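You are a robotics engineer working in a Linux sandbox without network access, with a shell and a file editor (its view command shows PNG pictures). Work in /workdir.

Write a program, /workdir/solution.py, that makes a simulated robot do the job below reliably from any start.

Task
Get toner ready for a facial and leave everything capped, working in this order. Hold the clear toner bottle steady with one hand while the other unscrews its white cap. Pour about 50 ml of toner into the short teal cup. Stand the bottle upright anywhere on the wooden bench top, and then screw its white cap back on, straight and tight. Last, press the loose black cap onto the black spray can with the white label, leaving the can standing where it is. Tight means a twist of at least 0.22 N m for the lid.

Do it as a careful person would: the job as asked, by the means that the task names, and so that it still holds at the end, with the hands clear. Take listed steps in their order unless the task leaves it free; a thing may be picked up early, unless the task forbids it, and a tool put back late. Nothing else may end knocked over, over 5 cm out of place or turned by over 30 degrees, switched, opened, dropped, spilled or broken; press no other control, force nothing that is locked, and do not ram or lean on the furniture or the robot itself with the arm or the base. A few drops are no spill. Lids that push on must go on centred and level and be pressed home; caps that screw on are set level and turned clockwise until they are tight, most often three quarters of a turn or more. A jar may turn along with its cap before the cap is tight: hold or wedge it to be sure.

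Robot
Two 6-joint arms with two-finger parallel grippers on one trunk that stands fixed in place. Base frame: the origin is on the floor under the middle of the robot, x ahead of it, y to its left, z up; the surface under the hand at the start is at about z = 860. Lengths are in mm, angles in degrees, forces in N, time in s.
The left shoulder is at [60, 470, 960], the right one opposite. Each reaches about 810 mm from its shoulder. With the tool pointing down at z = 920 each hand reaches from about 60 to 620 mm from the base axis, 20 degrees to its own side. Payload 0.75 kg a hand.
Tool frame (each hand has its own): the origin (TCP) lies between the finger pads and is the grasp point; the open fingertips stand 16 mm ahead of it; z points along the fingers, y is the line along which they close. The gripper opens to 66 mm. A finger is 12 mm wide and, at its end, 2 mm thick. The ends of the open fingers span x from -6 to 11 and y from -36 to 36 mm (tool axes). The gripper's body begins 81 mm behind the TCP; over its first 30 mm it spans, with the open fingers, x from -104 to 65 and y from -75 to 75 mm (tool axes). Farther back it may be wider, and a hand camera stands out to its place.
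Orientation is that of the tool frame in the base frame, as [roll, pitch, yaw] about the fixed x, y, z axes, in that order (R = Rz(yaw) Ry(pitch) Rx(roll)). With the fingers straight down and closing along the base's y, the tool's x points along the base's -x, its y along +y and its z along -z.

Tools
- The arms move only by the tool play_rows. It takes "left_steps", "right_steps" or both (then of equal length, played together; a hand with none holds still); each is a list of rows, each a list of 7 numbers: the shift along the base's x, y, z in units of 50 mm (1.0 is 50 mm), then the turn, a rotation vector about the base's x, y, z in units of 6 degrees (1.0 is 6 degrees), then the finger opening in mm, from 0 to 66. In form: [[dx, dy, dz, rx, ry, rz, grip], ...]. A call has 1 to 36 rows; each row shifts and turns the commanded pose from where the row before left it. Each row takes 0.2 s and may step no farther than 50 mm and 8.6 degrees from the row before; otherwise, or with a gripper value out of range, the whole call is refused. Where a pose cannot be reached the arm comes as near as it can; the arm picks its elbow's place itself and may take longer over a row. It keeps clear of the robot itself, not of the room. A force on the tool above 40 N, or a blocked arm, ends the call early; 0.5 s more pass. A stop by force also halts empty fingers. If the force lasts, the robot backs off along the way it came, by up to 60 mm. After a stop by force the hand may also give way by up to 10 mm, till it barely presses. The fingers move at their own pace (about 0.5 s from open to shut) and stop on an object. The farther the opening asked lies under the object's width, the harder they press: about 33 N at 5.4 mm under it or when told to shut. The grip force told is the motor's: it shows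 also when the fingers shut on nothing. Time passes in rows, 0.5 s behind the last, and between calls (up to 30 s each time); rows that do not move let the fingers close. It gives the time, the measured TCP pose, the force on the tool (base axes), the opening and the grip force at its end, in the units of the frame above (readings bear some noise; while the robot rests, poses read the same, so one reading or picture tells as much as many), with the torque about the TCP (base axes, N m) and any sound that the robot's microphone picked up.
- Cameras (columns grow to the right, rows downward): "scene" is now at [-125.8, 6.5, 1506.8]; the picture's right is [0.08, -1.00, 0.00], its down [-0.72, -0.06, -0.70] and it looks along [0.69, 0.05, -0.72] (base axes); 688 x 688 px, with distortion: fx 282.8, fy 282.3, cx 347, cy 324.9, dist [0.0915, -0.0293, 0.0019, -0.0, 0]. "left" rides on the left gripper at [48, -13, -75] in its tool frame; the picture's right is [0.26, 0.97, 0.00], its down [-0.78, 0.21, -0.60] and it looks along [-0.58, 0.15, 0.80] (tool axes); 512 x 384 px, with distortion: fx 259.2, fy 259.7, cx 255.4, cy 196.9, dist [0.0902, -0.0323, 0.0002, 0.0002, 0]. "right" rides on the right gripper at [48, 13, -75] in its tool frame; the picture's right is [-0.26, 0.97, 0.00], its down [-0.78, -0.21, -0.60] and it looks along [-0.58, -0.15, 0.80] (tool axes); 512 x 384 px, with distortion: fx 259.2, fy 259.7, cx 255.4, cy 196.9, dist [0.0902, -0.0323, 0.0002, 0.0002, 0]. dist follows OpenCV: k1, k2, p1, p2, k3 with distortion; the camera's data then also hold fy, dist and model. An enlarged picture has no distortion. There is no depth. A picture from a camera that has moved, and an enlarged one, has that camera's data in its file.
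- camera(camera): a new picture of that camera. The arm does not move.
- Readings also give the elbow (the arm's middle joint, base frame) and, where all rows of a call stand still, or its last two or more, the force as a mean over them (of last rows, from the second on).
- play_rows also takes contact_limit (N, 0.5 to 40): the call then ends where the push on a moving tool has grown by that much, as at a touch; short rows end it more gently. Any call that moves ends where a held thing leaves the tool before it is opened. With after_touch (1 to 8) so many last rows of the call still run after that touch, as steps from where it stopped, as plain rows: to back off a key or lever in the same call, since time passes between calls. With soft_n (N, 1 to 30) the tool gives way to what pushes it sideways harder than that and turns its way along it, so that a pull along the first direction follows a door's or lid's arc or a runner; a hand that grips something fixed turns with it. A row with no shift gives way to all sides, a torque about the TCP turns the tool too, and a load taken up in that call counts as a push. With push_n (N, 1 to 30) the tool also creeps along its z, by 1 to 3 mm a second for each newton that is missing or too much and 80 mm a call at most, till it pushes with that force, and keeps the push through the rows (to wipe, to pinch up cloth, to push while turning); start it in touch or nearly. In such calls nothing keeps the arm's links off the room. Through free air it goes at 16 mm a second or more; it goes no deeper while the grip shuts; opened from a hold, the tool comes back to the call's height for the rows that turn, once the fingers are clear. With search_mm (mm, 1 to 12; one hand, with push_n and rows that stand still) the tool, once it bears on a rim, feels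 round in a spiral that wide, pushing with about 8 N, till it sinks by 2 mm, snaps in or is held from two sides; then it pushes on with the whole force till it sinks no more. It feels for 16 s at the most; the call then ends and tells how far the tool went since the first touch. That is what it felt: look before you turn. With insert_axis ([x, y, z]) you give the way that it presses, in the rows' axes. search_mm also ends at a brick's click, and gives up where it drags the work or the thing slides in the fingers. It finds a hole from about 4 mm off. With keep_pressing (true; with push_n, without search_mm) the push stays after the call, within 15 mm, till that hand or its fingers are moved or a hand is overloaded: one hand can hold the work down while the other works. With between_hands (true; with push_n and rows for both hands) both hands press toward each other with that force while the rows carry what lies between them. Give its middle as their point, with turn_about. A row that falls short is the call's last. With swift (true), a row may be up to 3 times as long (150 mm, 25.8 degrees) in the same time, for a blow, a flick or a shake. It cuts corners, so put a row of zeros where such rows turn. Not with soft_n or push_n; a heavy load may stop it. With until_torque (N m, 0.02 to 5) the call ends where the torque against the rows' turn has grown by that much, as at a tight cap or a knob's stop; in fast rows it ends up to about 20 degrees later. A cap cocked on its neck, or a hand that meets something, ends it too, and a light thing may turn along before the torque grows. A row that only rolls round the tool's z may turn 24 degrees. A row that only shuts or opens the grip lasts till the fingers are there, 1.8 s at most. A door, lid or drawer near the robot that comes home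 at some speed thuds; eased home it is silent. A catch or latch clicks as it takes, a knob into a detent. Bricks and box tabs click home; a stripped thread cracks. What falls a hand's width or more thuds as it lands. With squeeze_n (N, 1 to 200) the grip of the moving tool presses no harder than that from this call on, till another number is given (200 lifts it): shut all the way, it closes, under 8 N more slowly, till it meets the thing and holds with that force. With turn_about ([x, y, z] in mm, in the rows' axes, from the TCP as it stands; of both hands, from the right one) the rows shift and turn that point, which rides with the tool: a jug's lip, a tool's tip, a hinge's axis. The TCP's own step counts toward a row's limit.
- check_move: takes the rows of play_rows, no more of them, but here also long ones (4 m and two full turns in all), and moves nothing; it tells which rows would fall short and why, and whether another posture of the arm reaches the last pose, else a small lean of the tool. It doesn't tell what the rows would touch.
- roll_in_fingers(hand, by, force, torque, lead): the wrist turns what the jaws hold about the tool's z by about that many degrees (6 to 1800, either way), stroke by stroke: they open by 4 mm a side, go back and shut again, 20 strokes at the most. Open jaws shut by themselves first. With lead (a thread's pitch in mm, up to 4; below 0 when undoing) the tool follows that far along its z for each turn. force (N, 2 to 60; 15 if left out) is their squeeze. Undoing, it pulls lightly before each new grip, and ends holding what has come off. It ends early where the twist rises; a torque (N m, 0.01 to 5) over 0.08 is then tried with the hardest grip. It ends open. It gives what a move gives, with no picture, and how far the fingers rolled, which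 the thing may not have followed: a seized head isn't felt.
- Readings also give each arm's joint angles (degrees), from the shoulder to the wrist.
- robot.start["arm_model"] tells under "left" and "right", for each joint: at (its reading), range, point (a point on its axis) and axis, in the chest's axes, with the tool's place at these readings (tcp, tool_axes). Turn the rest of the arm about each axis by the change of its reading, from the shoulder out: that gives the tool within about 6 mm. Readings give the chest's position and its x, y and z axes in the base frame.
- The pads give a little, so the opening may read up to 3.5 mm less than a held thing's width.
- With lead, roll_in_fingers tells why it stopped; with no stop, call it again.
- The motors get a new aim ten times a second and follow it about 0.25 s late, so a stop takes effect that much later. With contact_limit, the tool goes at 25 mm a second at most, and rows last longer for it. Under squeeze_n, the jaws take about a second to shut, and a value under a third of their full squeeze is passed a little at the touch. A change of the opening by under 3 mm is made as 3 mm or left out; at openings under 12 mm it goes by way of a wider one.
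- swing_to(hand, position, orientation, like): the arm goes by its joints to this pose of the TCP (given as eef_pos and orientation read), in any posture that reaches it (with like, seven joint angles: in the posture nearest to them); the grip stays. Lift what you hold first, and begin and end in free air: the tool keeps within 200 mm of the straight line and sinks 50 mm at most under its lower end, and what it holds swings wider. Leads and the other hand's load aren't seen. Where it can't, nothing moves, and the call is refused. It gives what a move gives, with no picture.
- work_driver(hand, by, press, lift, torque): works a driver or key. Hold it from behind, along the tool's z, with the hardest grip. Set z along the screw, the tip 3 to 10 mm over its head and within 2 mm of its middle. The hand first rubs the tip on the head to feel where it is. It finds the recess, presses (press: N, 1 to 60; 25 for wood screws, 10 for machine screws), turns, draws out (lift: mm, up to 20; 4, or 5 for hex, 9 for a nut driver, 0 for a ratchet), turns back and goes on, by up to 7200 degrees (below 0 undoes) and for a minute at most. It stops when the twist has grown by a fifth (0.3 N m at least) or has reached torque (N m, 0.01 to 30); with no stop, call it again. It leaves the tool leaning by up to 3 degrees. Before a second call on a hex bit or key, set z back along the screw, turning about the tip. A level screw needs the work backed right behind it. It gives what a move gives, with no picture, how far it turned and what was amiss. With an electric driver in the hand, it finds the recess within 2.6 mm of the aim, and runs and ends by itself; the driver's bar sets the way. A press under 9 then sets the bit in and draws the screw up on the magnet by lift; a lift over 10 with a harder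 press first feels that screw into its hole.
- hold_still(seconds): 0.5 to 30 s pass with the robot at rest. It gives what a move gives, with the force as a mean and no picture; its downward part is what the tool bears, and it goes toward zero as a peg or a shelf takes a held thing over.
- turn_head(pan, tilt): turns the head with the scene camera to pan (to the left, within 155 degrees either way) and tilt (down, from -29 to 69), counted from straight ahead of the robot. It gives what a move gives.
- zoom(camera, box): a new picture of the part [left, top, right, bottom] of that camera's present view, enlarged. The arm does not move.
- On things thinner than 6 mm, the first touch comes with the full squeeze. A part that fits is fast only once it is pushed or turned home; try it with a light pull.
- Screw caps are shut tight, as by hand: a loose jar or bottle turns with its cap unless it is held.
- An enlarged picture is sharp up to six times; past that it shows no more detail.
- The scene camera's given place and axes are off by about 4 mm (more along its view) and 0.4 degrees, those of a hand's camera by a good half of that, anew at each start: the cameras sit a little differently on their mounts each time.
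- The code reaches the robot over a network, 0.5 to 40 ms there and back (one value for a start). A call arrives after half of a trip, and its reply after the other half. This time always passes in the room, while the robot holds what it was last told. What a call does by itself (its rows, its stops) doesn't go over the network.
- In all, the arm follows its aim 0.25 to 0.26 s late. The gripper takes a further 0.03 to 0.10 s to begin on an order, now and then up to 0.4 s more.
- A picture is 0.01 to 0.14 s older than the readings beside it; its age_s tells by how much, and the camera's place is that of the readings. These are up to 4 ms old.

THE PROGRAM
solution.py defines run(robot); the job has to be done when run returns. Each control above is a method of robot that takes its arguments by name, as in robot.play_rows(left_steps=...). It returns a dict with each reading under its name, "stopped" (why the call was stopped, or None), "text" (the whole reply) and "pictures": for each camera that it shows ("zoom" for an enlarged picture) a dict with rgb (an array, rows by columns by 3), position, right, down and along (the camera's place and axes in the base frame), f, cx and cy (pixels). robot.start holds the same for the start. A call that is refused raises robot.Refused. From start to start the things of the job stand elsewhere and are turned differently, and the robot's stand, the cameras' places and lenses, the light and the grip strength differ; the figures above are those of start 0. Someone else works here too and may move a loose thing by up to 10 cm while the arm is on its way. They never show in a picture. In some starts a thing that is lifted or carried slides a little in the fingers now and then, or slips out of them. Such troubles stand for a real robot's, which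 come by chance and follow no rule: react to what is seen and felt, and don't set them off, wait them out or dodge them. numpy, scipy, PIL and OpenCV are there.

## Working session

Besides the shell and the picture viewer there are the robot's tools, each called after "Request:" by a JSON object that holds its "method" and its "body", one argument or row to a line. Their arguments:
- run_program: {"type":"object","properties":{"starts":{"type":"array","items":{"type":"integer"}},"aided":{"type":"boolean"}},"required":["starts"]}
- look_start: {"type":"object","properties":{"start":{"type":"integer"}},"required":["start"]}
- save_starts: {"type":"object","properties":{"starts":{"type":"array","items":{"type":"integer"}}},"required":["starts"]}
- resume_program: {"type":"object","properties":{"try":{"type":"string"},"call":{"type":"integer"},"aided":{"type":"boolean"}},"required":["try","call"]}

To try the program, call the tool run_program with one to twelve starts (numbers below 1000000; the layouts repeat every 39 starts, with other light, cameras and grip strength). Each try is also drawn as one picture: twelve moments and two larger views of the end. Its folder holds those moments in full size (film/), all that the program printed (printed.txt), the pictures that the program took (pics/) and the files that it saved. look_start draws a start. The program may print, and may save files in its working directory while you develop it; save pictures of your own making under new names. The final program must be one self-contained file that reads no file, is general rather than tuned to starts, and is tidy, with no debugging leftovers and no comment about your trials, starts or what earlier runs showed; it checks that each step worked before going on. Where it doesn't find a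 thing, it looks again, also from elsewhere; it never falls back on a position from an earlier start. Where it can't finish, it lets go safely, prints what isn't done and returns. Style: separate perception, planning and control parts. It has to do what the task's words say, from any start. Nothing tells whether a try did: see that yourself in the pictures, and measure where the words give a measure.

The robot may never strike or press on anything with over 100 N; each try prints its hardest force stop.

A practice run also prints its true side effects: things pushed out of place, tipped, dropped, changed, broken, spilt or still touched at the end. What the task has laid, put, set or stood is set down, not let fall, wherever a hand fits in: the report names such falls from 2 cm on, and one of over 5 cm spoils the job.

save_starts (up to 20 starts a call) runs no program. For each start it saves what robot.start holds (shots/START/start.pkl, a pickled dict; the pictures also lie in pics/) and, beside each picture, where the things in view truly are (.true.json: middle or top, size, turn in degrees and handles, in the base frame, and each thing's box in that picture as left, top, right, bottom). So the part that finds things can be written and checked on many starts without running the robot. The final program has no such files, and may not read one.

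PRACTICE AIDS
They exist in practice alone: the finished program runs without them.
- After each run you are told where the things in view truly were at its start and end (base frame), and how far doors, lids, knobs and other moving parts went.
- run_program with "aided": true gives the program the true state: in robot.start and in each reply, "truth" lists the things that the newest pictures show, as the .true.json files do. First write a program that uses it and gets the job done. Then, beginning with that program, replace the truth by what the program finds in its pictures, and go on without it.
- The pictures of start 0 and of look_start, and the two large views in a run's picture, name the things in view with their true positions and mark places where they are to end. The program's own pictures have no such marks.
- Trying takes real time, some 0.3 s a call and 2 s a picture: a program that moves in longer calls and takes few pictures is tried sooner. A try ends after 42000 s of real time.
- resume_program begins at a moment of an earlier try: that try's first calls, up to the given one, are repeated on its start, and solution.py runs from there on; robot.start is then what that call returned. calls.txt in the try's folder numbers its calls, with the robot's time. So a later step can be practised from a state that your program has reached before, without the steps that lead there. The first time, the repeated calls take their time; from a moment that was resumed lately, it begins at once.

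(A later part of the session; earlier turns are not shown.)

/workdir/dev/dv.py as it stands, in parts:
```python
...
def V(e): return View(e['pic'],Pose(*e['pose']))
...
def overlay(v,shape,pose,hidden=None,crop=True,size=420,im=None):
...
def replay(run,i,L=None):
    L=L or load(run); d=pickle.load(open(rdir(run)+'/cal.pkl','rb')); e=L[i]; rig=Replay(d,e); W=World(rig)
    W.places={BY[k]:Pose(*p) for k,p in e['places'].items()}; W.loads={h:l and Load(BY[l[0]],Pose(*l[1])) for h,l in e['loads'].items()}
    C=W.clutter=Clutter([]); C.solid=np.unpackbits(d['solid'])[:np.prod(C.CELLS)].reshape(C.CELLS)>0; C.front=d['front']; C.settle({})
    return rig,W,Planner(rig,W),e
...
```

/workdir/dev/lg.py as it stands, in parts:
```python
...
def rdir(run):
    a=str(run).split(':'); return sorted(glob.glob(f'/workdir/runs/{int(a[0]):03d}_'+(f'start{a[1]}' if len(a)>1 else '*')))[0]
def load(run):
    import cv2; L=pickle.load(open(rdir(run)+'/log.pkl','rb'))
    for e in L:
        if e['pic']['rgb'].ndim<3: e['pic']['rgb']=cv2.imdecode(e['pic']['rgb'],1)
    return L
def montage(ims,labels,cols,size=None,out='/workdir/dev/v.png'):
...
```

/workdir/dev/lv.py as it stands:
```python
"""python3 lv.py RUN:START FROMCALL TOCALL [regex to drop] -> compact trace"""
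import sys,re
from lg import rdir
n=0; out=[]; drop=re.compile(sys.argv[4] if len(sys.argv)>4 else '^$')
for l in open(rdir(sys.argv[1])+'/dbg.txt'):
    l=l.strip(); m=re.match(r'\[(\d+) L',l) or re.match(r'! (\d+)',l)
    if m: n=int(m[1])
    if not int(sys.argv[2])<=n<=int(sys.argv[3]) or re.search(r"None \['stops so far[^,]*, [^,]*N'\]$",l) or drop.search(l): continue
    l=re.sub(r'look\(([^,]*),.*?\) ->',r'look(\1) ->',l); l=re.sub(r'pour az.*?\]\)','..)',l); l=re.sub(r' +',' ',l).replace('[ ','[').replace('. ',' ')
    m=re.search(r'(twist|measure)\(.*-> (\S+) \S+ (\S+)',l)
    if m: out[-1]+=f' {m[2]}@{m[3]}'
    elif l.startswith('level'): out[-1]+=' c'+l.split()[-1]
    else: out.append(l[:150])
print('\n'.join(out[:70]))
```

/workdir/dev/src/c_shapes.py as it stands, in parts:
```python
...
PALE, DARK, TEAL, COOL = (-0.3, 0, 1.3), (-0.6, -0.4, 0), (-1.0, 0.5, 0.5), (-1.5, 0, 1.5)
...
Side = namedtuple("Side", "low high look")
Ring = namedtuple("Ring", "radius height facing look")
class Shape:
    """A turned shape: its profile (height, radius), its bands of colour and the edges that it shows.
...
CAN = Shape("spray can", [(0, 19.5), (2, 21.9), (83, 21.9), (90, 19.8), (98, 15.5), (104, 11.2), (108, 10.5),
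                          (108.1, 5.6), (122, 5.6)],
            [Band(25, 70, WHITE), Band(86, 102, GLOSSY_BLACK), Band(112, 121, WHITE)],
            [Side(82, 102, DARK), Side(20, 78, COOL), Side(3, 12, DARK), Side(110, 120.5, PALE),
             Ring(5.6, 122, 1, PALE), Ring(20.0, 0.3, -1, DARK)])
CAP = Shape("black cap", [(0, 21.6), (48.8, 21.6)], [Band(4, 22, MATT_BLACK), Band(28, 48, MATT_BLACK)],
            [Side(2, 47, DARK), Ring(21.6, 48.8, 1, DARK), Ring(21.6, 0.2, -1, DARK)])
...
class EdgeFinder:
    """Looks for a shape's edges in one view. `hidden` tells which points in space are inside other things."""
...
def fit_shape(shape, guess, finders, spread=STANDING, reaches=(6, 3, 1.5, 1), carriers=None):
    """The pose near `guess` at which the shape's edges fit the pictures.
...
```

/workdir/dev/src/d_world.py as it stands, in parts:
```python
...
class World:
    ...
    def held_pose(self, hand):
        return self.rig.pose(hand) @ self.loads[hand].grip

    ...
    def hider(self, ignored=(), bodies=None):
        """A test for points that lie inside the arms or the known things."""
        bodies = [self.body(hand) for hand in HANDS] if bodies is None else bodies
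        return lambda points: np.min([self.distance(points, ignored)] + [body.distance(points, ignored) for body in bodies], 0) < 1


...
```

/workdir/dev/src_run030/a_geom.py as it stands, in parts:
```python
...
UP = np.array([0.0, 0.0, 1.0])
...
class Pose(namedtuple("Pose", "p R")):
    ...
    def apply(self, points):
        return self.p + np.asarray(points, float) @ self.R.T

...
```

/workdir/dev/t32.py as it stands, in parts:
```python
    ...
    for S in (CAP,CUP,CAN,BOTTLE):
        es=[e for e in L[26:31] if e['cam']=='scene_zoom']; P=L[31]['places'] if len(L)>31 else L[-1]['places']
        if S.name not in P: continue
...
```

```bash
cd /workdir/dev; for s in 17 18; do echo == $s; grep -v "look(\|let_go\|pressing()" ../runs/032_start$s/dbg.txt | sed -n '8,75p' | awk '/lean/{printf "%s ", $0; next}{print ""; print}' | sed -E 's/ +L[0-9]+ lean\([a-z]+,2.50\) -> None [a-z]+//g; s/w0.0 ff[0-9.]+//g; s/ +/ /g' | cut -c1-600 | grep -v '^$' | head -40; done
```

```text
== 17
 L34 take_cap() -> right q[ 49. 5. 109. -1. 38. -2.] [383.2 -95.1 34. ] az49 
 [74 L34 t86] take(black cap,.)
 L36 take_cap() -> right q[ 49. 5. 109. -1. 38. -2.] [383.1 -95.2 34. ] az49 
 L38 close(right,black cap) -> None right [383.8 -96.2 34.2] F[ 4.6 4.9 -1.1] w42.8 ff33.1 
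 [88 L38 t107] lift(right)
 L39 check_grip(right,(scene)) -> True grip[16.9 0.1 31.7] tilt0.0 mid[384.9 -95.2 51.3] true[ 380. -100. 53.] 
 L41 cap_over_can(right) -> right q[56. 25. 64. -1. 64. -2.] [385.9 11.8 127.4] az56 
 L44 check_grip(right,(scene,right)) -> True grip[17.3 -0.1 30.4] tilt1.1 mid[385. 11.8 164.7] true[381. 7. 165.] 
 [104 L44 t122] release(right,58)
 L46 look_at_part(seated cap,[385.9 13.5 91.5],(capped can),.) -> [385.3 13.9 91.3] true[382. 9. 116.] 
 [111 L46 t132] press_cap()
 [385. 14.7 158.9] F[ 4.5 -6. 1.4] [383.9 15.6 157.7] F[ 8.9 -11. 5.4] [383.9 15.7 157.6] F[ 2.9 -4.5 2.9] [383.7 15.8 157.5] F[ 5.9 -7.9 8. ] [383.7 15.8 157.4] F[-2.4 2.7 2.1] [383.8 16. 157.3] F[ 4.4 -3. 8.5] [383.8 16. 157.2] F[ 0.7 -1.5 8.9] [383.2 16.4 157.1] F[ 4.6 -5.5 12.5] [383. 16.6 157. ] F[-5.4 7.1 10.2] [382.7 16.4 156.5] F[-3.8 5.3 12.2] [382.4 16.7 156.4] F[-6.5 7.5 13.6] [382.3 16.9 156.3] F[-2.8 3.2 18.2] [382.3 16.9 156.3] F[-4.4 7. 19.7] [382.2 16.9 156.2] F[-3.6 2.8 22.8] [382.1 17. 156.2] F[-5.6 7.7 23. ] [381.9 17.1 156.1] F[-9.6 11. 23.4] [381.9 17. 156.1] F[-0.8 -1.3 3
 EXC cap_can Trouble('the black cap has not snapped home')
 [142 L50 t171] cap_can()
 L52 look_at_part(seated cap,[383.7 13.5 91.5],(capped can),.) -> [383.2 14. 91.2] true[382. 9. 114.] 
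 [144 L52 t171] press_cap()
 [384.6 14.5 157.5] F[ 1.5 -2.6 8.5] [384.5 14.7 157.3] F[-0.9 -1.7 11.1] [384.4 14.7 157.2] F[ 6.1 -8.5 17.9] [383.9 15.1 156.8] F[ 4.1 -4.2 17.6] [383.8 15.3 156.8] F[-4.7 5.4 12.2] [383.9 15.2 156.7] F[-0.6 1.6 16.7] [383.8 15.2 156.7] F[-3.6 2.6 17. ] [383.9 15.2 156.6] F[-5.9 6.8 17.3] [383.8 15.3 156.5] F[-6.2 6.3 19.3] [383.8 15.3 156.4] F[-8.9 9.6 19.4] [383.5 15.8 156.3] F[-11.1 12.1 21.1] [383.8 15.7 156.3] F[ 5. -6.4 37.7] 
 EXC cap_can Trouble('the black cap has not snapped home')
 [169 L56 t205] cap_can()
 L58 look_at_part(seated cap,[384.5 13.4 91.5],(capped can),.) -> [383.8 14. 91.2] true[383. 9. 114.] 
 [171 L58 t205] press_cap()
 [384.2 14.6 157.3] F[ 4.5 -7.7 10.2] [384.1 15.1 157.1] F[-3.5 4.4 5.6] [383.8 15.3 156.8] F[ 6.3 -10.8 16.9] [383.7 15.4 156.7] F[ 4. -6.2 15.8] [383.5 15.4 156.7] F[ 0.9 -2.7 16.9] [383.5 15.5 156.6] F[ 1.1 -3.6 19.2] 
 ! 188 play_rows None ['heard: snap']
 [384. 15.3 156.6] F[ 7.3 -9.5 23.2] 
 AGAIN
 [195 L64 t234] press_cap()
 [386.9 14.4 158. ] F[ 13.3 -17.3 6.6] [386.8 14.5 158. ] F[ 7.7 -9.6 4.8] [386.7 14.7 157.9] F[ 4.2 -2.8 2.1] [386.6 14.8 157.9] F[ 6.9 -9.2 8.3] [386.6 14.8 157.8] F[ 5.5 -8.4 8.9] [386.5 15.1 157.7] F[ 2.6 -3.9 10.1] [386.3 15.3 157.9] F[ 6.9 -8.5 15.6] [386.6 15.4 157.7] F[ 6.4 -7.7 16.1] [386.6 15.3 157.7] F[ 2.7 -3.4 16.1] 
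== 18
 L34 take_cap() -> right q[ 38. 4. 111. 7. 35. -3.] [ 428.4 -148.2 34. ] az41 
 [74 L34 t86] take(black cap,.)
 L36 take_cap() -> right q[ 38. 4. 111. 7. 35. -3.] [ 428.4 -148.2 34. ] az41 
 L38 close(right,black cap) -> None right [ 430.2 -147. 35.9] F[-2.1 -3.9 4.7] w41.9 ff32.8 
 [82 L38 t102] lift(right)
 L38 check_grip(right,(scene)) -> False grip[20. 0. 29.9] tilt0.4 mid[ 429.9 -148.5 54. ] true[ 432. -149. 55.] 
 L40 cap_over_can(right) -> right q[55. 24. 65. 6. 61. -3.] [367. 23.7 127.4] az58 
 L44 check_grip(right,(scene,right)) -> True grip[17.9 0.3 30.9] tilt2.2 mid[367.4 24. 167.9] true[370. 23. 168.] 
 [102 L44 t120] release(right,58)
 L46 look_at_part(seated cap,[366. 21.1 91.5],(capped can),.) -> [365.4 20.5 91.3] true[368. 19. 116.] 
 [109 L46 t130] press_cap()
 [367.5 20.3 159.1] F[ 3.4 -6.7 7.3] [367.1 20.6 159. ] F[ 2.8 -1.8 6.3] [367.1 20.7 159. ] F[ 1.8 -1. 7.3] [366.4 21.2 159. ] F[ 1.4 -0.7 10.4] [366.1 21.5 158.9] F[ 2. -2.9 14.6] [365.5 21.9 158.4] F[-0.8 0. 13.9] [365.5 21.8 158.4] F[ 1.9 -1.3 17.8] [365.6 21.7 157.5] F[ 0.6 1.4 14.7] [365.4 21.8 157.4] F[-6.9 12.5 12.8] [365.7 21.2 157.2] F[ 2.7 -2.2 21.6] [364.6 20.6 156.9] F[ 7.4 -11.7 30.5] [364.5 20.6 156.8] F[-3.7 5.4 21.5] [364.3 20.7 156.8] F[-4.5 8.8 21.1] [364.2 20.5 156.8] F[-0.2 -0.2 30.6] [364.1 20.3 156.7] F[ 5.4 -8.2 37.2] 
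 EXC cap_can Trouble('the black cap has not snapped home')
 [138 L50 t167] cap_can()
 L52 look_at_part(seated cap,[362.7 21.2 91.5],(capped can),.) -> [362. 20.8 91.3] true[366. 19. 114.] 
 [140 L52 t167] press_cap()
 [361.9 20.9 158. ] F[ 11.3 -19.2 7.8] [361.5 21.3 157.8] F[ 10.7 -17.2 9.3] [360.9 22.2 157.9] F[-6.4 10.4 -4.4] [361.1 22.5 157.9] F[ 2.7 -4.7 7.5] [360.7 22.3 157.7] F[ 0.1 -3.7 7.5] [360.6 22.4 157.6] F[ 3.8 -6.1 11.1] [359.8 22.6 157.3] F[-5.2 7.8 4.3] [360. 22.2 157.2] F[-2.3 0. 11.3] [360.1 21.8 157.4] F[ 8.2 -15. 21.9] [359.7 22. 157.2] F[ 3.4 -6.3 19. ] [358.2 21.9 156.8] F[-3. 0.5 15.6] [356.9 21. 156. ] F[-2.4 0.6 18.7] [355.7 20.4 155.8] F[-0.8 -3.9 22.5] [355.3 20.1 155.7] F[-5.4 3.7 21. ] [354.8 20.5 155.8] F[-12. 13.6 17.1] [354.9 20.6 155.7] F[-6. 6.5 23.4] [354.6 21. 155.6] F[
 ! 177 play_rows stopped in row 2 (left hand): the force on the tool passed its limit at 41 N (the readings are from after the stop); the commanded pose is now the measured one ['stopped in row 2 (left hand): the force on the tool passed its limit at 41 N (the readings are from after the stop); the commanded pose is now the measured one']
 EXC lean Stopped('the left arm stopped: stopped in row 2 (left hand): the force on the tool passed its limit at 41 N (the readings are from after the stop); th 
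 EXC press_cap Stopped('the left arm stopped: stopped in row 2 (left hand): the force on the tool passed its limit at 41 N (the readings are from after the stop); th
 EXC cap_can Stopped('the left arm stopped: stopped in row 2 (left hand): the force on the tool passed its limit at 41 N (the readings are from after the stop); th
 [182 L56 t212] cap_can()
 L58 look_at_part(seated cap,[358.7 22.2 91.5],(capped can),.) -> [357.8 21. 91.2] true[363. 19. 114.] 
 [184 L58 t212] press_cap()
 [367.7 21.8 157.9] F[ 9.4 -13.7 14.8] [368. 22.8 157.8] F[-3.1 9.1 5.9] [368.2 23.2 157.7] F[-6.5 13.7 2.2] [367.4 22.8 157.5] F[ 2. -0.7 13.7] [368. 22.8 157.1] F[-4.7 11.4 9.3] [368. 22.8 157.1] F[-6.5 13.4 9.6] [368.2 22.7 157. ] F[-0.4 4.9 15.4] [368.1 22.8 156.9] F[-3.1 6.7 17.5] [368.4 23. 156.8] F[-3.9 9.6 16.8] [368.4 23.1 156.8] F[-0.7 5.4 21.9] [368.2 23.5 156.9] F[-6.3 9.3 20.3] 
```

```bash
cd /workdir/dev; cat > t42.py <<'E'
import sys,glob,pickle,numpy as np
from lg import rdir
np.set_printoptions(suppress=True,linewidth=200,precision=1)
for r in sys.argv[1:]:
    L=pickle.load(open(rdir(r)+'/log.pkl','rb')); print(r); last=None; n=0
    for i,e in enumerate(L):
        T={t['name']:t for t in e['truth'] or []}
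        if 'deodorant can' in T and 'deodorant can cap' in T:
            a,b=T['deodorant can'],T['deodorant can cap']
            pa,pb=np.array(a.get('centre') or a.get('top')),np.array(b.get('centre') or b.get('top'))
            s=(tuple(pa),tuple(pb))
            if s!=last and np.linalg.norm((pa-pb)[:2])<30 and n<7:
                n+=1; print('  ',i,e['tag'][:30],pa,pb-pa,b['tilt'],b['foot_top_z'])
            last=s
E
python3 t42.py 30:1 30:2 30:3 30:5 30:6 30:7 30:8 30:10 30:11 32:17 | cut -c1-120; grep -h "heard" ../runs/03[02]_*/dbg.txt | sed -E 's/.*(heard[^]]*)\].*/\1/' | sort | uniq -c
```

```text
30:1
   178 478:cap_can/doubtful [491. -76. 921.] [  2.  -1. 118.] 0 [1014.0, 1063.0]
30:2
   232 552:cap_can/doubtful [367. -35. 921.] [ -3.  -1. 122.] 1 [1018.0, 1069.0]
   236 576:cap_can/lift/check_grip [367. -34. 921.] [ -3.   0. 108.] 1 [1004.0, 1054.0]
   237 577:cap_can/doubtful [367. -34. 921.] [ -3.   1. 109.] 1 [1005.0, 1055.0]
   239 583:cap_can/doubtful [367. -34. 921.] [ -5.   0. 118.] 0 [1014.0, 1064.0]
   243 604:cap_can/lift/check_grip [367. -34. 921.] [ -3.   2. 106.] 1 [1002.0, 1053.0]
   244 605:cap_can/doubtful [367. -34. 921.] [ -3.   2. 107.] 1 [1003.0, 1053.0]
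   246 610:cap_can/doubtful [367. -34. 921.] [ -3.   2. 130.] 1 [1026.0, 1076.0]
30:3
   188 482:cap_can/doubtful [456. -57. 921.] [  1.   1. 118.] 0 [1014.0, 1064.0]
30:5
   189 464:cap_can/doubtful [436.  17. 921.] [  2.   1. 118.] 1 [1014.0, 1064.0]
30:6
   157 448:cap_can/doubtful [504.  82. 921.] [ -3.   0. 123.] 1 [1019.0, 1069.0]
   158 449:cap_can/look [504.  82. 921.] [ -3.   0. 122.] 1 [1018.0, 1068.0]
   160 468:cap_can/lift/check_grip [504.  82. 921.] [ -1.  -1. 108.] 2 [1004.0, 1055.0]
   161 469:cap_can/doubtful [504.  82. 921.] [ -1.  -1. 109.] 2 [1004.0, 1055.0]
   163 473:cap_can/doubtful [504.  82. 921.] [ -2.   0. 111.] 0 [1007.0, 1057.0]
   164 474:cap_can/look [504.  82. 921.] [ -2.   0. 110.] 0 [1007.0, 1056.0]
   166 496:cap_can/lift/check_grip [504.  82. 921.] [ -6.  -4. 121.] 4 [1016.0, 1068.0]
30:7
   165 440:cap_can/doubtful [513.  18. 921.] [ -3.  -3. 118.] 2 [1013.0, 1064.0]
   169 459:cap_can/lift/check_grip [513.  18. 921.] [ -1.  -1. 103.] 1 [999.0, 1049.0]
   171 461:cap_can/look [513.  18. 921.] [ -1.  -1. 105.] 1 [1001.0, 1051.0]
   172 466:cap_can/doubtful [513.  18. 921.] [ -3.  -1. 117.] 3 [1012.0, 1064.0]
   176 488:cap_can/lift/check_grip [513.  18. 921.] [ -4.  -1. 106.] 1 [1002.0, 1052.0]
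   179 495:cap_can/doubtful [513.  18. 921.] [ -3.   0. 115.] 5 [1009.0, 1063.0]
   183 521:cap_can/lift/check_grip [513.  18. 921.] [-5. -3. 95.] 1 [991.0, 1041.0]
30:8
   153 419:cap_can/doubtful [307. -38. 921.] [ -3.   1. 117.] 1 [1013.0, 1063.0]
30:10
   150 379:cap_can/doubtful [350.  35. 921.] [ -2.   1. 116.] 0 [1012.0, 1062.0]
30:11
   167 436:cap_can/doubtful [476.  61. 921.] [ -1.  -2. 120.] 1 [1016.0, 1066.0]
32:17
   41 95:cap_can/place_cap/doubtful [385.   8. 921.] [ -4.  -1. 105.] 0 [1001.0, 1050.0]
   42 96:cap_can/place_cap/look [385.   8. 921.] [ -4.  -1. 104.] 0 [1000.0, 1050.0]
   48 115:cap_can/press_cap/doubtful [385.   8. 921.] [-3.  1. 55.] 0 [952.0, 1001.0]
   54 148:cap_can/press_cap/doubtful [385.   8. 921.] [-3.  1. 53.] 0 [950.0, 999.0]
   60 175:cap_can/press_cap/doubtful [385.   8. 921.] [-2.  1. 53.] 0 [950.0, 999.0]
   66 199:press_cap/doubtful [385.   8. 921.] [ 0.  0. 54.] 0 [950.0, 999.0]
      1    ! 457 play_rows stopped in row 2 (left hand): the force on the tool passed its limit at 40 N (the readings are from after the stop); the commanded pose is now the measured one ['heard: snap', 'stops so far: 1, the hardest at 40 N', 'stopped in row 2 (left hand): the force on the tool passed its limit at 40 N (the readings are from after the stop); the commanded pose is now 
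      8 heard: snap'
      1 heard: snap', 'stops so far: 2, the hardest at 40 N'
      1 heard: snap', 'stops so far: 5, the hardest at 40 N'
      1 heard: thud', 'stopped in row 8 (left hand): the held thing left the tool; the commanded pose is now the measured one'
```

```bash
cd /workdir/dev; cat > t43.py <<'E'
import sys,glob,pickle,numpy as np
from lg import rdir
np.set_printoptions(suppress=True,linewidth=200,precision=1)
for r in sys.argv[1:]:
    L=pickle.load(open(rdir(r)+'/log.pkl','rb')); done=0
    for i,e in enumerate(L):
        T={t['name']:t for t in e['truth'] or []}
        for h,l in e['loads'].items():
            if l and l[0]=='black cap' and 'deodorant can' in T and 'deodorant can cap' in T and 'spray can' in e['places'] and not done:
                a,b=T['deodorant can'],T['deodorant can cap']
                pa,pb=np.array(a.get('centre') or a.get('top')),np.array(b.get('centre') or b.get('top'))
                if np.linalg.norm((pa-pb)[:2])<30:
                    p,R=e['tool'][h]; gp,gR=l[1]; mid=p+R@(gp+gR@[0,0,24.4])
                    est=mid-e['places']['spray can'][0]-[0,0,61]
                    print(r,i,h,'est-true',est-(pb-pa),'q',e['q'][h].round(),'pitch %.0f'%np.degrees(np.arcsin(-R[2,2]))); done=1
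E
python3 t43.py 32:2 32:4 32:6 32:7 32:9 32:12 32:14 32:15 32:17 32:18 30:1 30:2 30:3 30:5 30:6 30:7 30:8 30:10 30:11; for s in 2 4 6 7 9 12 14 15 17 18; do echo $s; grep -m2 "check_grip" ../runs/032_start$s/dbg.txt | cut -c1-150;  grep "look(spray can" ../runs/032_start$s/dbg.txt | sed -n 4p | cut -c1-150; grep -m1 "look_at_part" ../runs/032_start$s/dbg.txt | sed 's/.*->//'; done
```

```text
32:2 40 right est-true [ 0.8 -0.8 -0.6] q [56. 15. 79. -3. 56. -0.] pitch 59
32:4 40 right est-true [-0.4 -0.4  0. ] q [58. 22. 70. -1. 57.  1.] pitch 60
32:6 39 left est-true [-0.2  0.7  0. ] q [42. 20. 79. -4. 38. -2.] pitch 45
32:7 40 right est-true [ 3.5  0.2 -0.8] q [47. 33. 56.  1. 46. -3.] pitch 45
32:9 41 right est-true [ 0.6  1.5 -1.5] q [44.  1. 94.  2. 68.  0.] pitch 73
32:12 39 left est-true [ 0.3  0.9 -0.5] q [39.  6. 92.  0. 55. -1.] pitch 60
32:14 41 right est-true [ 1.7 -0.4 -0.8] q [ 41.  40.  51.  22.  35. -19.] pitch 32
32:15 40 left est-true [-0.2  0.2 -1.3] q [ 47.  35.  59. -39.  37.  46.] pitch 32
32:17 41 right est-true [ 2.5  0.7 -2.3] q [56. 25. 65. -1. 63. -2.] pitch 60
32:18 40 right est-true [ 0.8 -1.9 -0.4] q [56. 25. 64.  6. 61. -3.] pitch 60
30:1 178 right est-true [-0.9 -0.3 -0.8] q [42. 27. 60. -1. 65.  1.] pitch 60
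30:2 232 right est-true [ 3.7 -0.4 -3.2] q [56. 21. 65. -3. 73. -0.] pitch 69
30:3 188 right est-true [ 0.  -1.4 -0.6] q [48. 23. 65. -3. 62.  2.] pitch 60
30:5 189 right est-true [-1.3 -1.7 -0.8] q [50. 33. 48.  6. 68.  1.] pitch 59
30:6 157 right est-true [ 4.5 -1.3 -1.3] q [52. 50. 26. -4. 55.  1.] pitch 39
30:7 165 right est-true [ 3.6  1.3 -0.3] q [46. 43. 34.  2. 66. -4.] pitch 52
30:8 153 right est-true [ 1.7 -0.5  0.2] q [59. 11. 80.  2. 67. -2.] pitch 66
30:10 150 right est-true [ 0.8 -0.1  0.8] q [ 64.  27.  59. -12.  66.  27.] pitch 60
30:11 167 left est-true [ 1.   0.8 -0.2] q [46. 25. 63. -2. 60. -2.] pitch 60
2
    L38 check_grip(right,(scene)) -> False grip[19.9 -0.  30.7] tilt0.4 mid[ 380.3 -148.8   54.1] true[ 380. -148.   55.] 
   L44 check_grip(right,(scene,right)) -> True grip[20.4  1.3 31.7] tilt1.2 mid[367.7 -33.  168.4] true[366. -34. 168.] 
   L42 look(spray can,[367.4 -34.4   0. ]) -> [366.8 -34.4   0. ] true[367. -35.  61.] 
 [368.1 -34.5  91.2] true[367. -35. 116.] 
4
    L38 check_grip(right,(scene)) -> False grip[18.   0.  28.8] tilt0.2 mid[ 379.1 -150.7   51. ] true[ 380. -150.   52.] 
   L44 check_grip(right,(scene,right)) -> True grip[17.5 -0.6 29.5] tilt1.4 mid[365.5  10.  163.8] true[365.  11. 164.] 
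   L42 look(spray can,[364.3  11.8   0. ]) -> [364.1  11.8   0. ] true[364.  12.  61.] 
 [365.1  12.   91.3] true[364.  12. 116.] 
6
    L38 check_grip(left,(scene)) -> False grip[24.1  0.  22.6] tilt0.1 mid[435.9 -97.6  51.7] true[ 430. -101.   52.] 
   L42 check_grip(left,(scene,left)) -> True grip[23.9 -0.  23.2] tilt0.4 mid[509.5  85.  168.8] true[504.  82. 169.] 
   L56 look(spray can,[508.9  84.6   0. ]) -> [509.6  84.7   0. ] true[504.  82.  61.] 
7
    L38 check_grip(right,(scene)) -> False grip[23.2 -0.  23.8] tilt0.3 mid[ 375.4 -154.5   52.9] true[ 379. -148.   54.] 
   L43 check_grip(right,(scene,right)) -> True grip[22.3 -3.  28.8] tilt1.1 mid[513.4  10.9 165.4] true[509.  17. 167.] 
   L42 look(spray can,[508.6  10.3  -0. ]) -> [508.9  10.1  -0. ] true[513.  18.  61.] 
 [500.1   8.2  91.2] true[507.  16. 115.] 
9
    L39 check_grip(right,(scene)) -> True grip[ 9.6  0.8 32.1] tilt1.9 mid[ 433.5 -155.4   50.5] true[ 431. -152.   52.] 
   L45 check_grip(right,(scene,right)) -> True grip[ 8.8 -0.4 30.7] tilt2.9 mid[ 364.2 -172.8  172.2] true[ 361. -170.  172.] 
   L43 look(spray can,[ 363.3 -172.     0. ]) -> [ 362.7 -171.9    0. ] true[ 361. -169.   61.] 
 [ 360.  -171.2   91.2] true[ 357. -168.  116.] 
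12
    L38 check_grip(left,(scene)) -> False grip[15.8  0.  29.8] tilt0.3 mid[384.9 -52.1  53.1] true[380. -51.  54.] 
   L43 check_grip(left,(scene,left)) -> True grip[15.9 -0.  30.6] tilt0.5 mid[437.1 158.4 168.9] true[431. 160. 169.] 
 [429.2 156.1  91.1] true[425. 159. 115.] 
14
    L39 check_grip(right,(scene)) -> True grip[27.8  0.  17.9] tilt0.4 mid[431.4 -97.2  50.8] true[ 431. -100.   52.] 
   L45 check_grip(right,(scene,right)) -> True grip[27.7  0.5 18.9] tilt1.1 mid[558.1  32.5 169.8] true[559.  28. 171.] 
   L43 look(spray can,[558.4  31.3   0. ]) -> [557.9  31.1   0. ] true[561.  27.  61.] 
 [557.6  30.1  91.1] true[559.  25. 116.] 
15
    L38 check_grip(left,(scene)) -> False grip[29.5 -0.  18.2] tilt0.3 mid[ 427.8 -153.7   50.5] true[ 430. -150.   52.] 
   L43 check_grip(left,(scene,left)) -> True grip[28.   0.7 17. ] tilt0.3 mid[572.3  25.7 174.6] true[573.  30. 174.] 
   L42 look(spray can,[572.4  25.9  -0. ]) -> [572.8  26.5  -0. ] true[573.  31.  61.] 
17
    L39 check_grip(right,(scene)) -> True grip[16.9  0.1 31.7] tilt0.0 mid[384.9 -95.2  51.3] true[ 380. -100.   53.] 
   L44 check_grip(right,(scene,right)) -> True grip[17.3 -0.1 30.4] tilt1.1 mid[385.   11.8 164.7] true[381.   7. 165.] 
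   L43 look(spray can,[386.7  12.8   0. ]) -> [386.4  12.8   0. ] true[385.   8.  61.] 
 [385.3  13.9  91.3] true[382.   9. 116.] 
18
    L38 check_grip(right,(scene)) -> False grip[20.   0.  29.9] tilt0.4 mid[ 429.9 -148.5   54. ] true[ 432. -149.   55.] 
   L44 check_grip(right,(scene,right)) -> True grip[17.9  0.3 30.9] tilt2.2 mid[367.4  24.  167.9] true[370.  23. 168.] 
   L42 look(spray can,[366.   21.8   0. ]) -> [365.6  21.7   0. ] true[370.  20.  61.] 
 [365.4  20.5  91.3] true[368.  19. 116.] 
```

```bash
cd /workdir/dev; for s in 12 15 6; do echo == $s; python3 lv.py 32:$s 84 112 | cut -c1-170 | head -24; done; sed -n 92,104p ../runs/032_start12/calls.txt | cut -c1-250
```

```text
== 12
[91 L38 t109] lift(left)
L38 check_grip(left,(scene)) -> False grip[15.8 0 29.8] tilt0.3 mid[384.9 -52.1 53.1] true[380 -51 54.]
L39 cap_over_can(left) -> left q[39 6 92 0 55 -1.] [436.9 159.3 125.2] az-40
L41 look(spray can) -> [436.4 158.3 0 ] true[432 161 61.]
L43 check_grip(left,(scene,left)) -> True grip[15.9 -0 30.6] tilt0.5 mid[437.1 158.4 168.9] true[431 160 169.]
[102 L43 t120] release(left,58)
[104 L43 t124] let_go()
L44 look(capped can) -> [429.8 156.1 0 ] true[432 161 61.]
L45 look_at_part(seated cap,[429.8 156.1 91.5],(capped can),.) -> [429.2 156.1 91.1] true[425 159 115.]
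[109 L45 t130] press_cap()
L47 look(capped can) -> [429.7 156.1 0 ] true[432 161 61.]
L47 pressing() -> left q[40 24 60 0 94 -1.] [433.2 153.2 156 ] az-40
L49 look(capped can) -> [429.8 156.2 0 ] true[432 161 61.]
L49 lean(left,2.50) -> None left [433.2 154 156.1] F[4.5 -4 0.2] w0.0 ff25.7
L49 lean(left,2.50) -> None left [432.2 154.4 156.2] F[11.6 -8.4 4.8] w0.0 ff25.7
L49 lean(left,2.50) -> None left [431.9 154.2 156.3] F[6 -6.9 4.1] w0.0 ff25.6
L49 lean(left,2.50) -> None left [432.2 154.3 156.4] F[5.2 -4.4 4 ] w0.0 ff25.5
L49 lean(left,2.50) -> None left [432.1 154.4 156.3] F[5.9 -4.8 5.9] w0.0 ff25.9
L49 lean(left,2.50) -> None left [431.9 154.6 156.4] F[-5.9 5.3 1 ] w0.0 ff25.7
L49 lean(left,2.50) -> None left [432.1 154.7 156.3] F[9.2 -8 14.9] w0.0 ff25.5
L49 lean(left,2.50) -> None left [432.2 154.9 156.3] F[3.7 -3.7 12 ] w0.0 ff26.1
L49 lean(left,2.50) -> None left [432.4 154.9 156.3] F[-1.1 2.7 10.5] w0.0 ff26.0
L49 lean(left,2.50) -> None left [432.6 154.8 156.1] F[9.8 -6.2 21.6] w0.0 ff25.6
L49 lean(left,2.50) -> None left [432.6 154.8 156.2] F[-1.9 1.9 13.8] w0.0 ff25.7
== 15
[88 L38 t110] lift(left)
L38 check_grip(left,(scene)) -> False grip[29.5 -0 18.2] tilt0.3 mid[427.8 -153.7 50.5] true[430 -150 52.]
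L40 look(spray can) -> [572.4 25.9 -0 ] true[573 31 61.]
L40 cap_over_can(left) -> left q[47 36 59 -39 37 46.] [572.7 25.9 126.1] az-21
L42 look(spray can) -> [572.8 26.5 -0 ] true[573 31 61.]
L43 check_grip(left,(scene,left)) -> True grip[28 0.7 17 ] tilt0.3 mid[572.3 25.7 174.6] true[573 30 174.]
[99 L43 t121] release(left,58)
[101 L43 t125] let_go()
L44 look(capped can) -> None true[573 31 61.]
[105 L44 t133] find(capped can)
L45 search(capped can,(.),([572.8 26.5 860 ])) -> None
L46 look(capped can) -> None true[573 31 61.]
L54 search(capped can,.,.) -> None
EXC cap_can Trouble('the black cap has not stayed on the can')
== 6
[84 L38 t103] lift(left)
L38 check_grip(left,(scene)) -> False grip[24.1 0 22.6] tilt0.1 mid[435.9 -97.6 51.7] true[430 -101 52.]
L39 cap_over_can(left) -> left q[42 20 78 -4 38 -1.] [509.9 84.1 124.5] az-41
L41 look(spray can) -> [508.9 84.6 0 ] true[504 82 61.]
L42 check_grip(left,(scene,left)) -> True grip[23.9 -0 23.2] tilt0.4 mid[509.5 85 168.8] true[504 82 169.]
[93 L42 t113] release(left,58)
[95 L42 t116] let_go()
L43 look(capped can) -> None true[504 82 61.]
[99 L43 t122] find(capped can)
L44 search(capped can,(.),([508.9 84.6 860 ])) -> [510 82.8 0 ]
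L45 look(capped can) -> None true[504 82 61.]
L46 look(capped can) -> None true[504 82 61.]
L54 search(capped can,.,.) -> None cpu2
EXC cap_can Trouble('the black cap has not stayed on the can')
[110 L54 t122] let_go()
[110 L54 t122] cap_can()
[110 L54 t122] let_go()
[110 L54 t122] place_cap()
L56 look(spray can) -> [509.6 84.7 0 ] true[504 82 61.]
92 110.4 s play_rows
93 110.5 s zoom
94 111.3 s play_rows
95 114.4 s play_rows
96 115.3 s play_rows
97 115.3 s zoom
98 115.4 s zoom
99 115.5 s zoom
100 115.5 s zoom
101 116.7 s play_rows
102 119.5 s play_rows
103 122.0 s play_rows
104 124.0 s play_rows
```

```bash
cd /workdir/dev; python3 - <<'E'
from lg import *
ims=[];lab=[]
for r,idx in (('32:12',[40,41,42,43]),('32:15',[41,42,43,44]),('32:6',[40,41,42,43])):
    L=load(r)
    for i in idx: ims.append(L[i]['pic']['rgb']); lab.append(f"{r} {i} {L[i]['tag'][-20:]}")
montage(ims,lab,4,340)
E
```

```text
(no output)
```

View /workdir/dev/v.png

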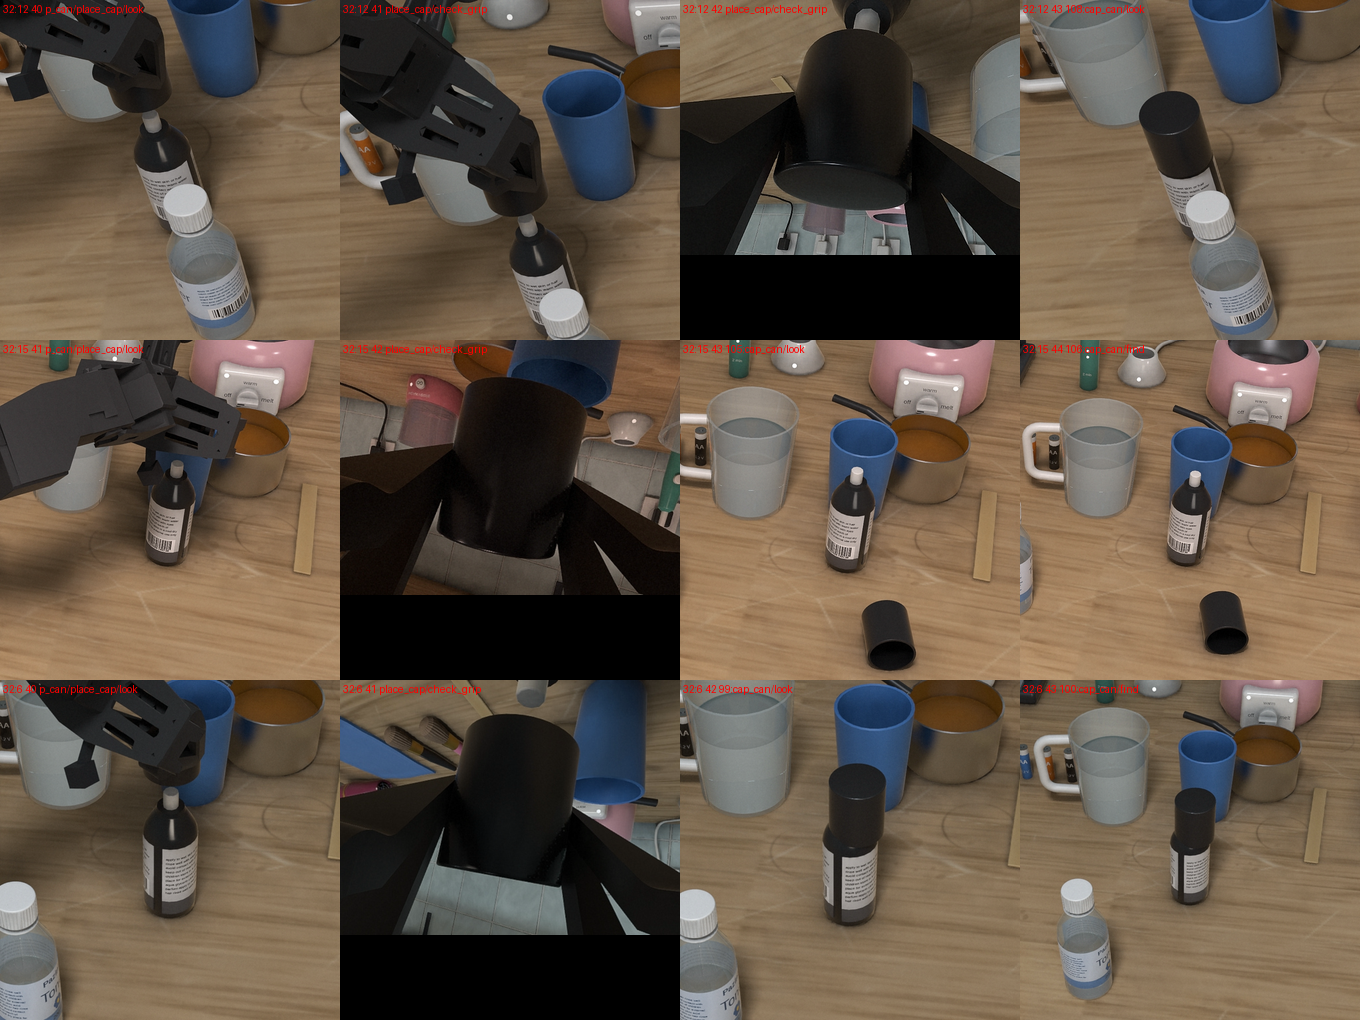

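```bash
cd /workdir/dev; cat dv.py; cat t34.py | head -40
```

```text
import glob
exec(''.join(open(f).read() for f in sorted(glob.glob('/workdir/dev/src/[a-e]_*.py'))))
from lg import *
np.set_printoptions(suppress=True,linewidth=200,precision=2)
def V(e): return View(e['pic'],Pose(*e['pose']))
def rect(v,base,axis=UP,half=45,lo=-15,hi=165,s=4):
    """picture resampled on the plane through the axis that faces the camera"""
    side=unit(np.cross(base-v.pose.p,axis)); b,a=np.meshgrid(np.arange(hi,lo,-1/s),np.arange(-half,half,1/s),indexing='ij')
    im,ok=v.sample(base+a[...,None]*side+b[...,None]*axis); im[~ok]=0
    n=np.cross(side,axis)
    def to(P):
        d=P-v.pose.p; t=((base-v.pose.p)@n)/(d@n); H=v.pose.p+d*t[...,None]-base
        return np.stack([(H@side+half)*s,(hi-H@axis)*s],-1)
    return im,to
def rings(im,to,pose,prof,col=(255,0,0),step=6):
    a=np.radians(np.arange(0,360,step))
    for r,z in prof:
        for u,w in to(pose.apply(np.c_[r*np.cos(a),r*np.sin(a),0*a+z])):
            if 0<=u<im.shape[1]-1 and 0<=w<im.shape[0]-1: im[int(round(w)),int(round(u))]=col
def overlay(v,shape,pose,hidden=None,crop=True,size=420,im=None):
    r=EdgeFinder(v,hidden).search(shape,pose,1.5); src=v.rgb
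    if r is None: return cv2.resize(src,(size,size))
    uv=v.project(pose.apply(r[0])); c=(uv.min(0)+uv.max(0))/2; h=np.ptp(uv,axis=0).max()*.6; s=size/2/h
    M=np.array([[s,0,size/2-s*c[0]],[0,s,size/2-s*c[1]]]); im=cv2.warpAffine(src,M,(size,size),flags=cv2.INTER_CUBIC)
    for p,f,w in zip(uv,r[2],r[3]):
        if w>.3: cv2.circle(im,tuple(np.round(M@[*f,1]).astype(int).tolist()),1,(0,255,0),-1)
        cv2.circle(im,tuple(np.round(M@[*p,1]).astype(int).tolist()),1,(255,0,0),-1)
    return im
exec(open('/workdir/dev/src/f_rig.py').read())
BY={s.name:s for s in (BOTTLE,OPEN_BOTTLE,LID,CUP,CAN,CAP,CAPPED_CAN)}
class Replay(Rig):
    """rig frozen at log entry e"""
    def __init__(s,d,e):
        st=d['start']; Rig.__init__(s,type('R',(),{'start':st})); s.e=e; s.calibration.scene_error=d['scene']
        for h in HANDS: s.arms[h].error=d['err'][h]
    def joints(s,h): return s.e['q'][h] if hasattr(s,'e') else Rig.joints(s,h)
    def read_pose(s,h): return s.arms[h].correction(s.joints(h)).inverse()@Pose(*s.e['tool'][h]) if hasattr(s,'e') else Rig.read_pose(s,h)
    def width(s,h): return s.e['w'][h]
def replay(run,i,L=None):
    L=L or load(run); d=pickle.load(open(rdir(run)+'/cal.pkl','rb')); e=L[i]; rig=Replay(d,e); W=World(rig)
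    W.places={BY[k]:Pose(*p) for k,p in e['places'].items()}; W.loads={h:l and Load(BY[l[0]],Pose(*l[1])) for h,l in e['loads'].items()}
    C=W.clutter=Clutter([]); C.solid=np.unpackbits(d['solid'])[:np.prod(C.CELLS)].reshape(C.CELLS)>0; C.front=d['front']; C.settle({})
    return rig,W,Planner(rig,W),e
def clutter_pic(W):
    H=(W.clutter.solid*np.arange(1,21)).max(2)[::-1,::-1]; return cv2.resize(cv2.applyColorMap((H*12).astype(np.uint8),cv2.COLORMAP_TURBO)[...,::-1],None,fx=5,fy=5,interpolation=0)
from dv import *
import sys
ims=[];lab=[]
for run,i in eval(sys.argv[1]):
    L=load(run); rig,W,pl,e=replay(run,i,L); v=V(e); h=[h for h in HANDS[::-1] if W.loads[h]][0]; S,g=W.loads[h]; hid=W.hider((S,)); tool=rig.pose(h)
    f=fit_shape(S,g,[EdgeFinder(v,hid)],Eyes.SLIDE,(10,5,2.5,1.5,1),[tool])
    ims.append(overlay(v,S,tool@f.pose,hid,size=260)); lab.append(f'{run} {i} s{f.support:.2f} sh{f.share:.2f}'); print(lab[-1],e['cam'],e['tag'],g.p,f.pose.p)
montage(ims,lab,5)
```

```bash
cd /workdir/dev; cat > t44.py <<'E'
from dv import *
import sys
ims=[];lab=[]
SK=Shape("black cap", [(0, 21.6), (48.8, 21.6)], [], [Side(2, 47, DARK), Ring(21.6, 0.2, -1, DARK)])
for run in sys.argv[1:]:
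    L=load(run); done=0
    for i,e in enumerate(L):
        T={t['name']:t for t in e['truth'] or []}
        hs=[h for h,l in e['loads'].items() if l and l[0]=='black cap']
        if hs and e['cam']=='scene_zoom' and 'place_cap/check_grip' in e['tag'] and not done:
            done=1
            rig,W,pl,e=replay(run,i,L); v=V(e); h=hs[0]; hid=W.hider((CAP,)); P=W.held_pose(h)
            tt={}
            for x in L[:i+2]: tt.update({t['name']:t for t in x['truth'] or []})
            true=np.array(tt['deodorant can cap']['centre'])-tt['deodorant can']['centre']
            f=fit_shape(CAP,P,[EdgeFinder(v,hid)],(4,4,0.3,0.3,0.3),(6,4,2,1))
            rel=lambda p:p.apply([0,0,24.4])-W.places[CAN].p-61*UP
            print(run,i,h,'kin',(rel(P)-true).round(1),'fit',(rel(f.pose)-true).round(1),'s%.2f sh%.2f'%f[1:])
            ims.append(overlay(v,CAP,f.pose,hid,size=260)); lab.append(f'{run} {i} s{f.support:.2f} sh{f.share:.2f}')
montage(ims,lab,5)
E
python3 t44.py 32:2 32:4 32:6 32:7 32:9 32:12 32:14 32:15 32:17 32:18
```

```text
32:2 42 right kin [ 2.4 -0.8  1.4] fit [0.7 0.1 1.4] s1.00 sh0.26
32:4 42 right kin [-0.2 -0.4  0. ] fit [0.5 0.3 0. ] s1.00 sh0.23
32:9 43 right kin [ 1.2  1.4 -1.5] fit [ 2.2  0.2 -1.5] s1.00 sh0.33
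32:12 41 left kin [1.7 1.3 0.5] fit [1.  0.5 0.5] s1.00 sh0.34
32:14 43 right kin [ 2.2 -0.2 -0.8] fit [ 1.9 -0.  -0.8] s0.91 sh0.47
32:18 42 right kin [ 1.2 -1.9 -0.4] fit [ 2.   0.7 -0.4] s1.00 sh0.21
```

View /workdir/dev/v.png

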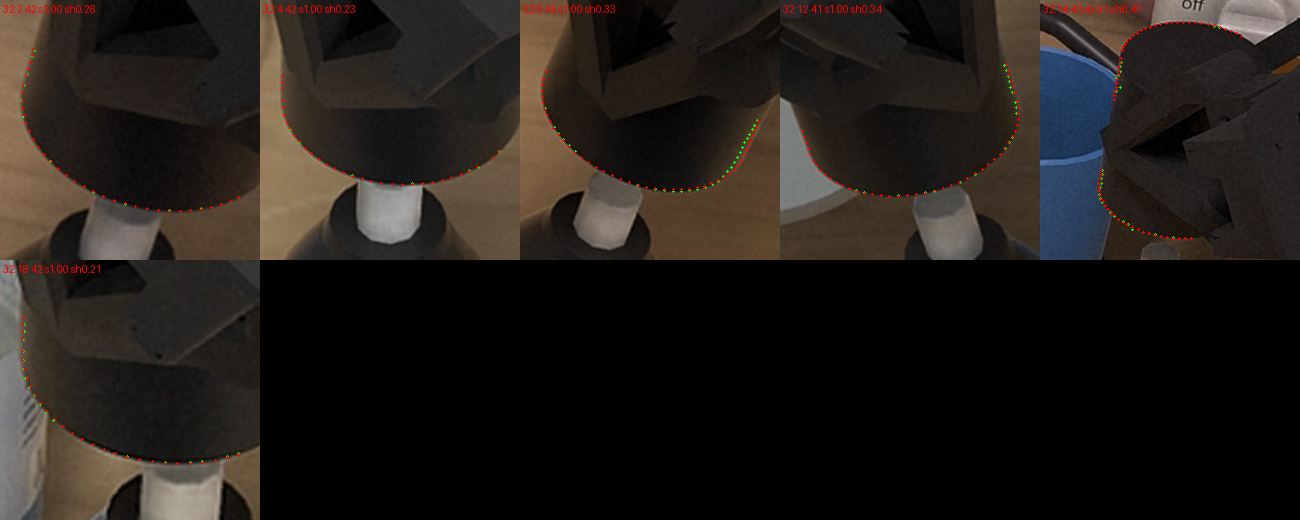

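```bash
cd /workdir/dev; cat > t45.py <<'E'
import sys,glob,pickle,numpy as np
np.set_printoptions(suppress=True,linewidth=200,precision=1)
TN={'toner bottle':'toner bottle','teal cup':'mixing cup','spray can':'deodorant can','black cap':'deodorant can cap'}
rows=[];ys=[];keys=list(TN)
ds=sorted(glob.glob('/workdir/runs/03[02]_*'))
data=[]
for d in ds:
    L=pickle.load(open(d+'/log.pkl','rb')); T={}
    for e in L:
        T.update({t['name']:t for t in e['truth'] or []})
        if len(e['places'])==4: break
    else: continue
    est=np.array([e['places'][k][0][:2] for k in keys]); tr=np.array([(T[TN[k]].get('centre') or T[TN[k]].get('top'))[:2] for k in keys],float)
    data.append((est,tr,e['pose'][0][:2] if 'scene' in e['cam'] else None))
n=len(data); A=[];b=[]
for j,(est,tr,c) in enumerate(data):
    for k in range(4):
        r=tr[k]-[-126,6]; u=r/np.linalg.norm(r); v=np.array([-u[1],u[0]])
        for ax in range(2):
            row=np.zeros(4*n+8); row[4*j+ax]=1; row[4*j+2]=[-r[1],r[0]][ax]/500; row[4*j+3]=r[ax]/500
            row[4*n+2*k]=u[ax]; row[4*n+2*k+1]=v[ax]; A.append(row); b.append((est-tr)[k,ax])
A=np.array(A); R=np.zeros((8+n,4*n+8)); R[:8,4*n:]=0.1*np.eye(8)
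for j in range(n): R[8+j,4*j+3]=0.3
x=np.linalg.lstsq(np.r_[A,R],np.r_[b,np.zeros(8+n)],rcond=None)[0]
print(n,dict(zip(keys,x[4*n:].reshape(4,2).round(2).tolist())),'res',(A@x-b).std())
E
python3 t45.py
```

```text
21 {'toner bottle': [0.76, -0.23], 'teal cup': [1.89, -0.67], 'spray can': [-0.27, 0.01], 'black cap': [0.1, 0.27]} res 0.28637566845354634
```

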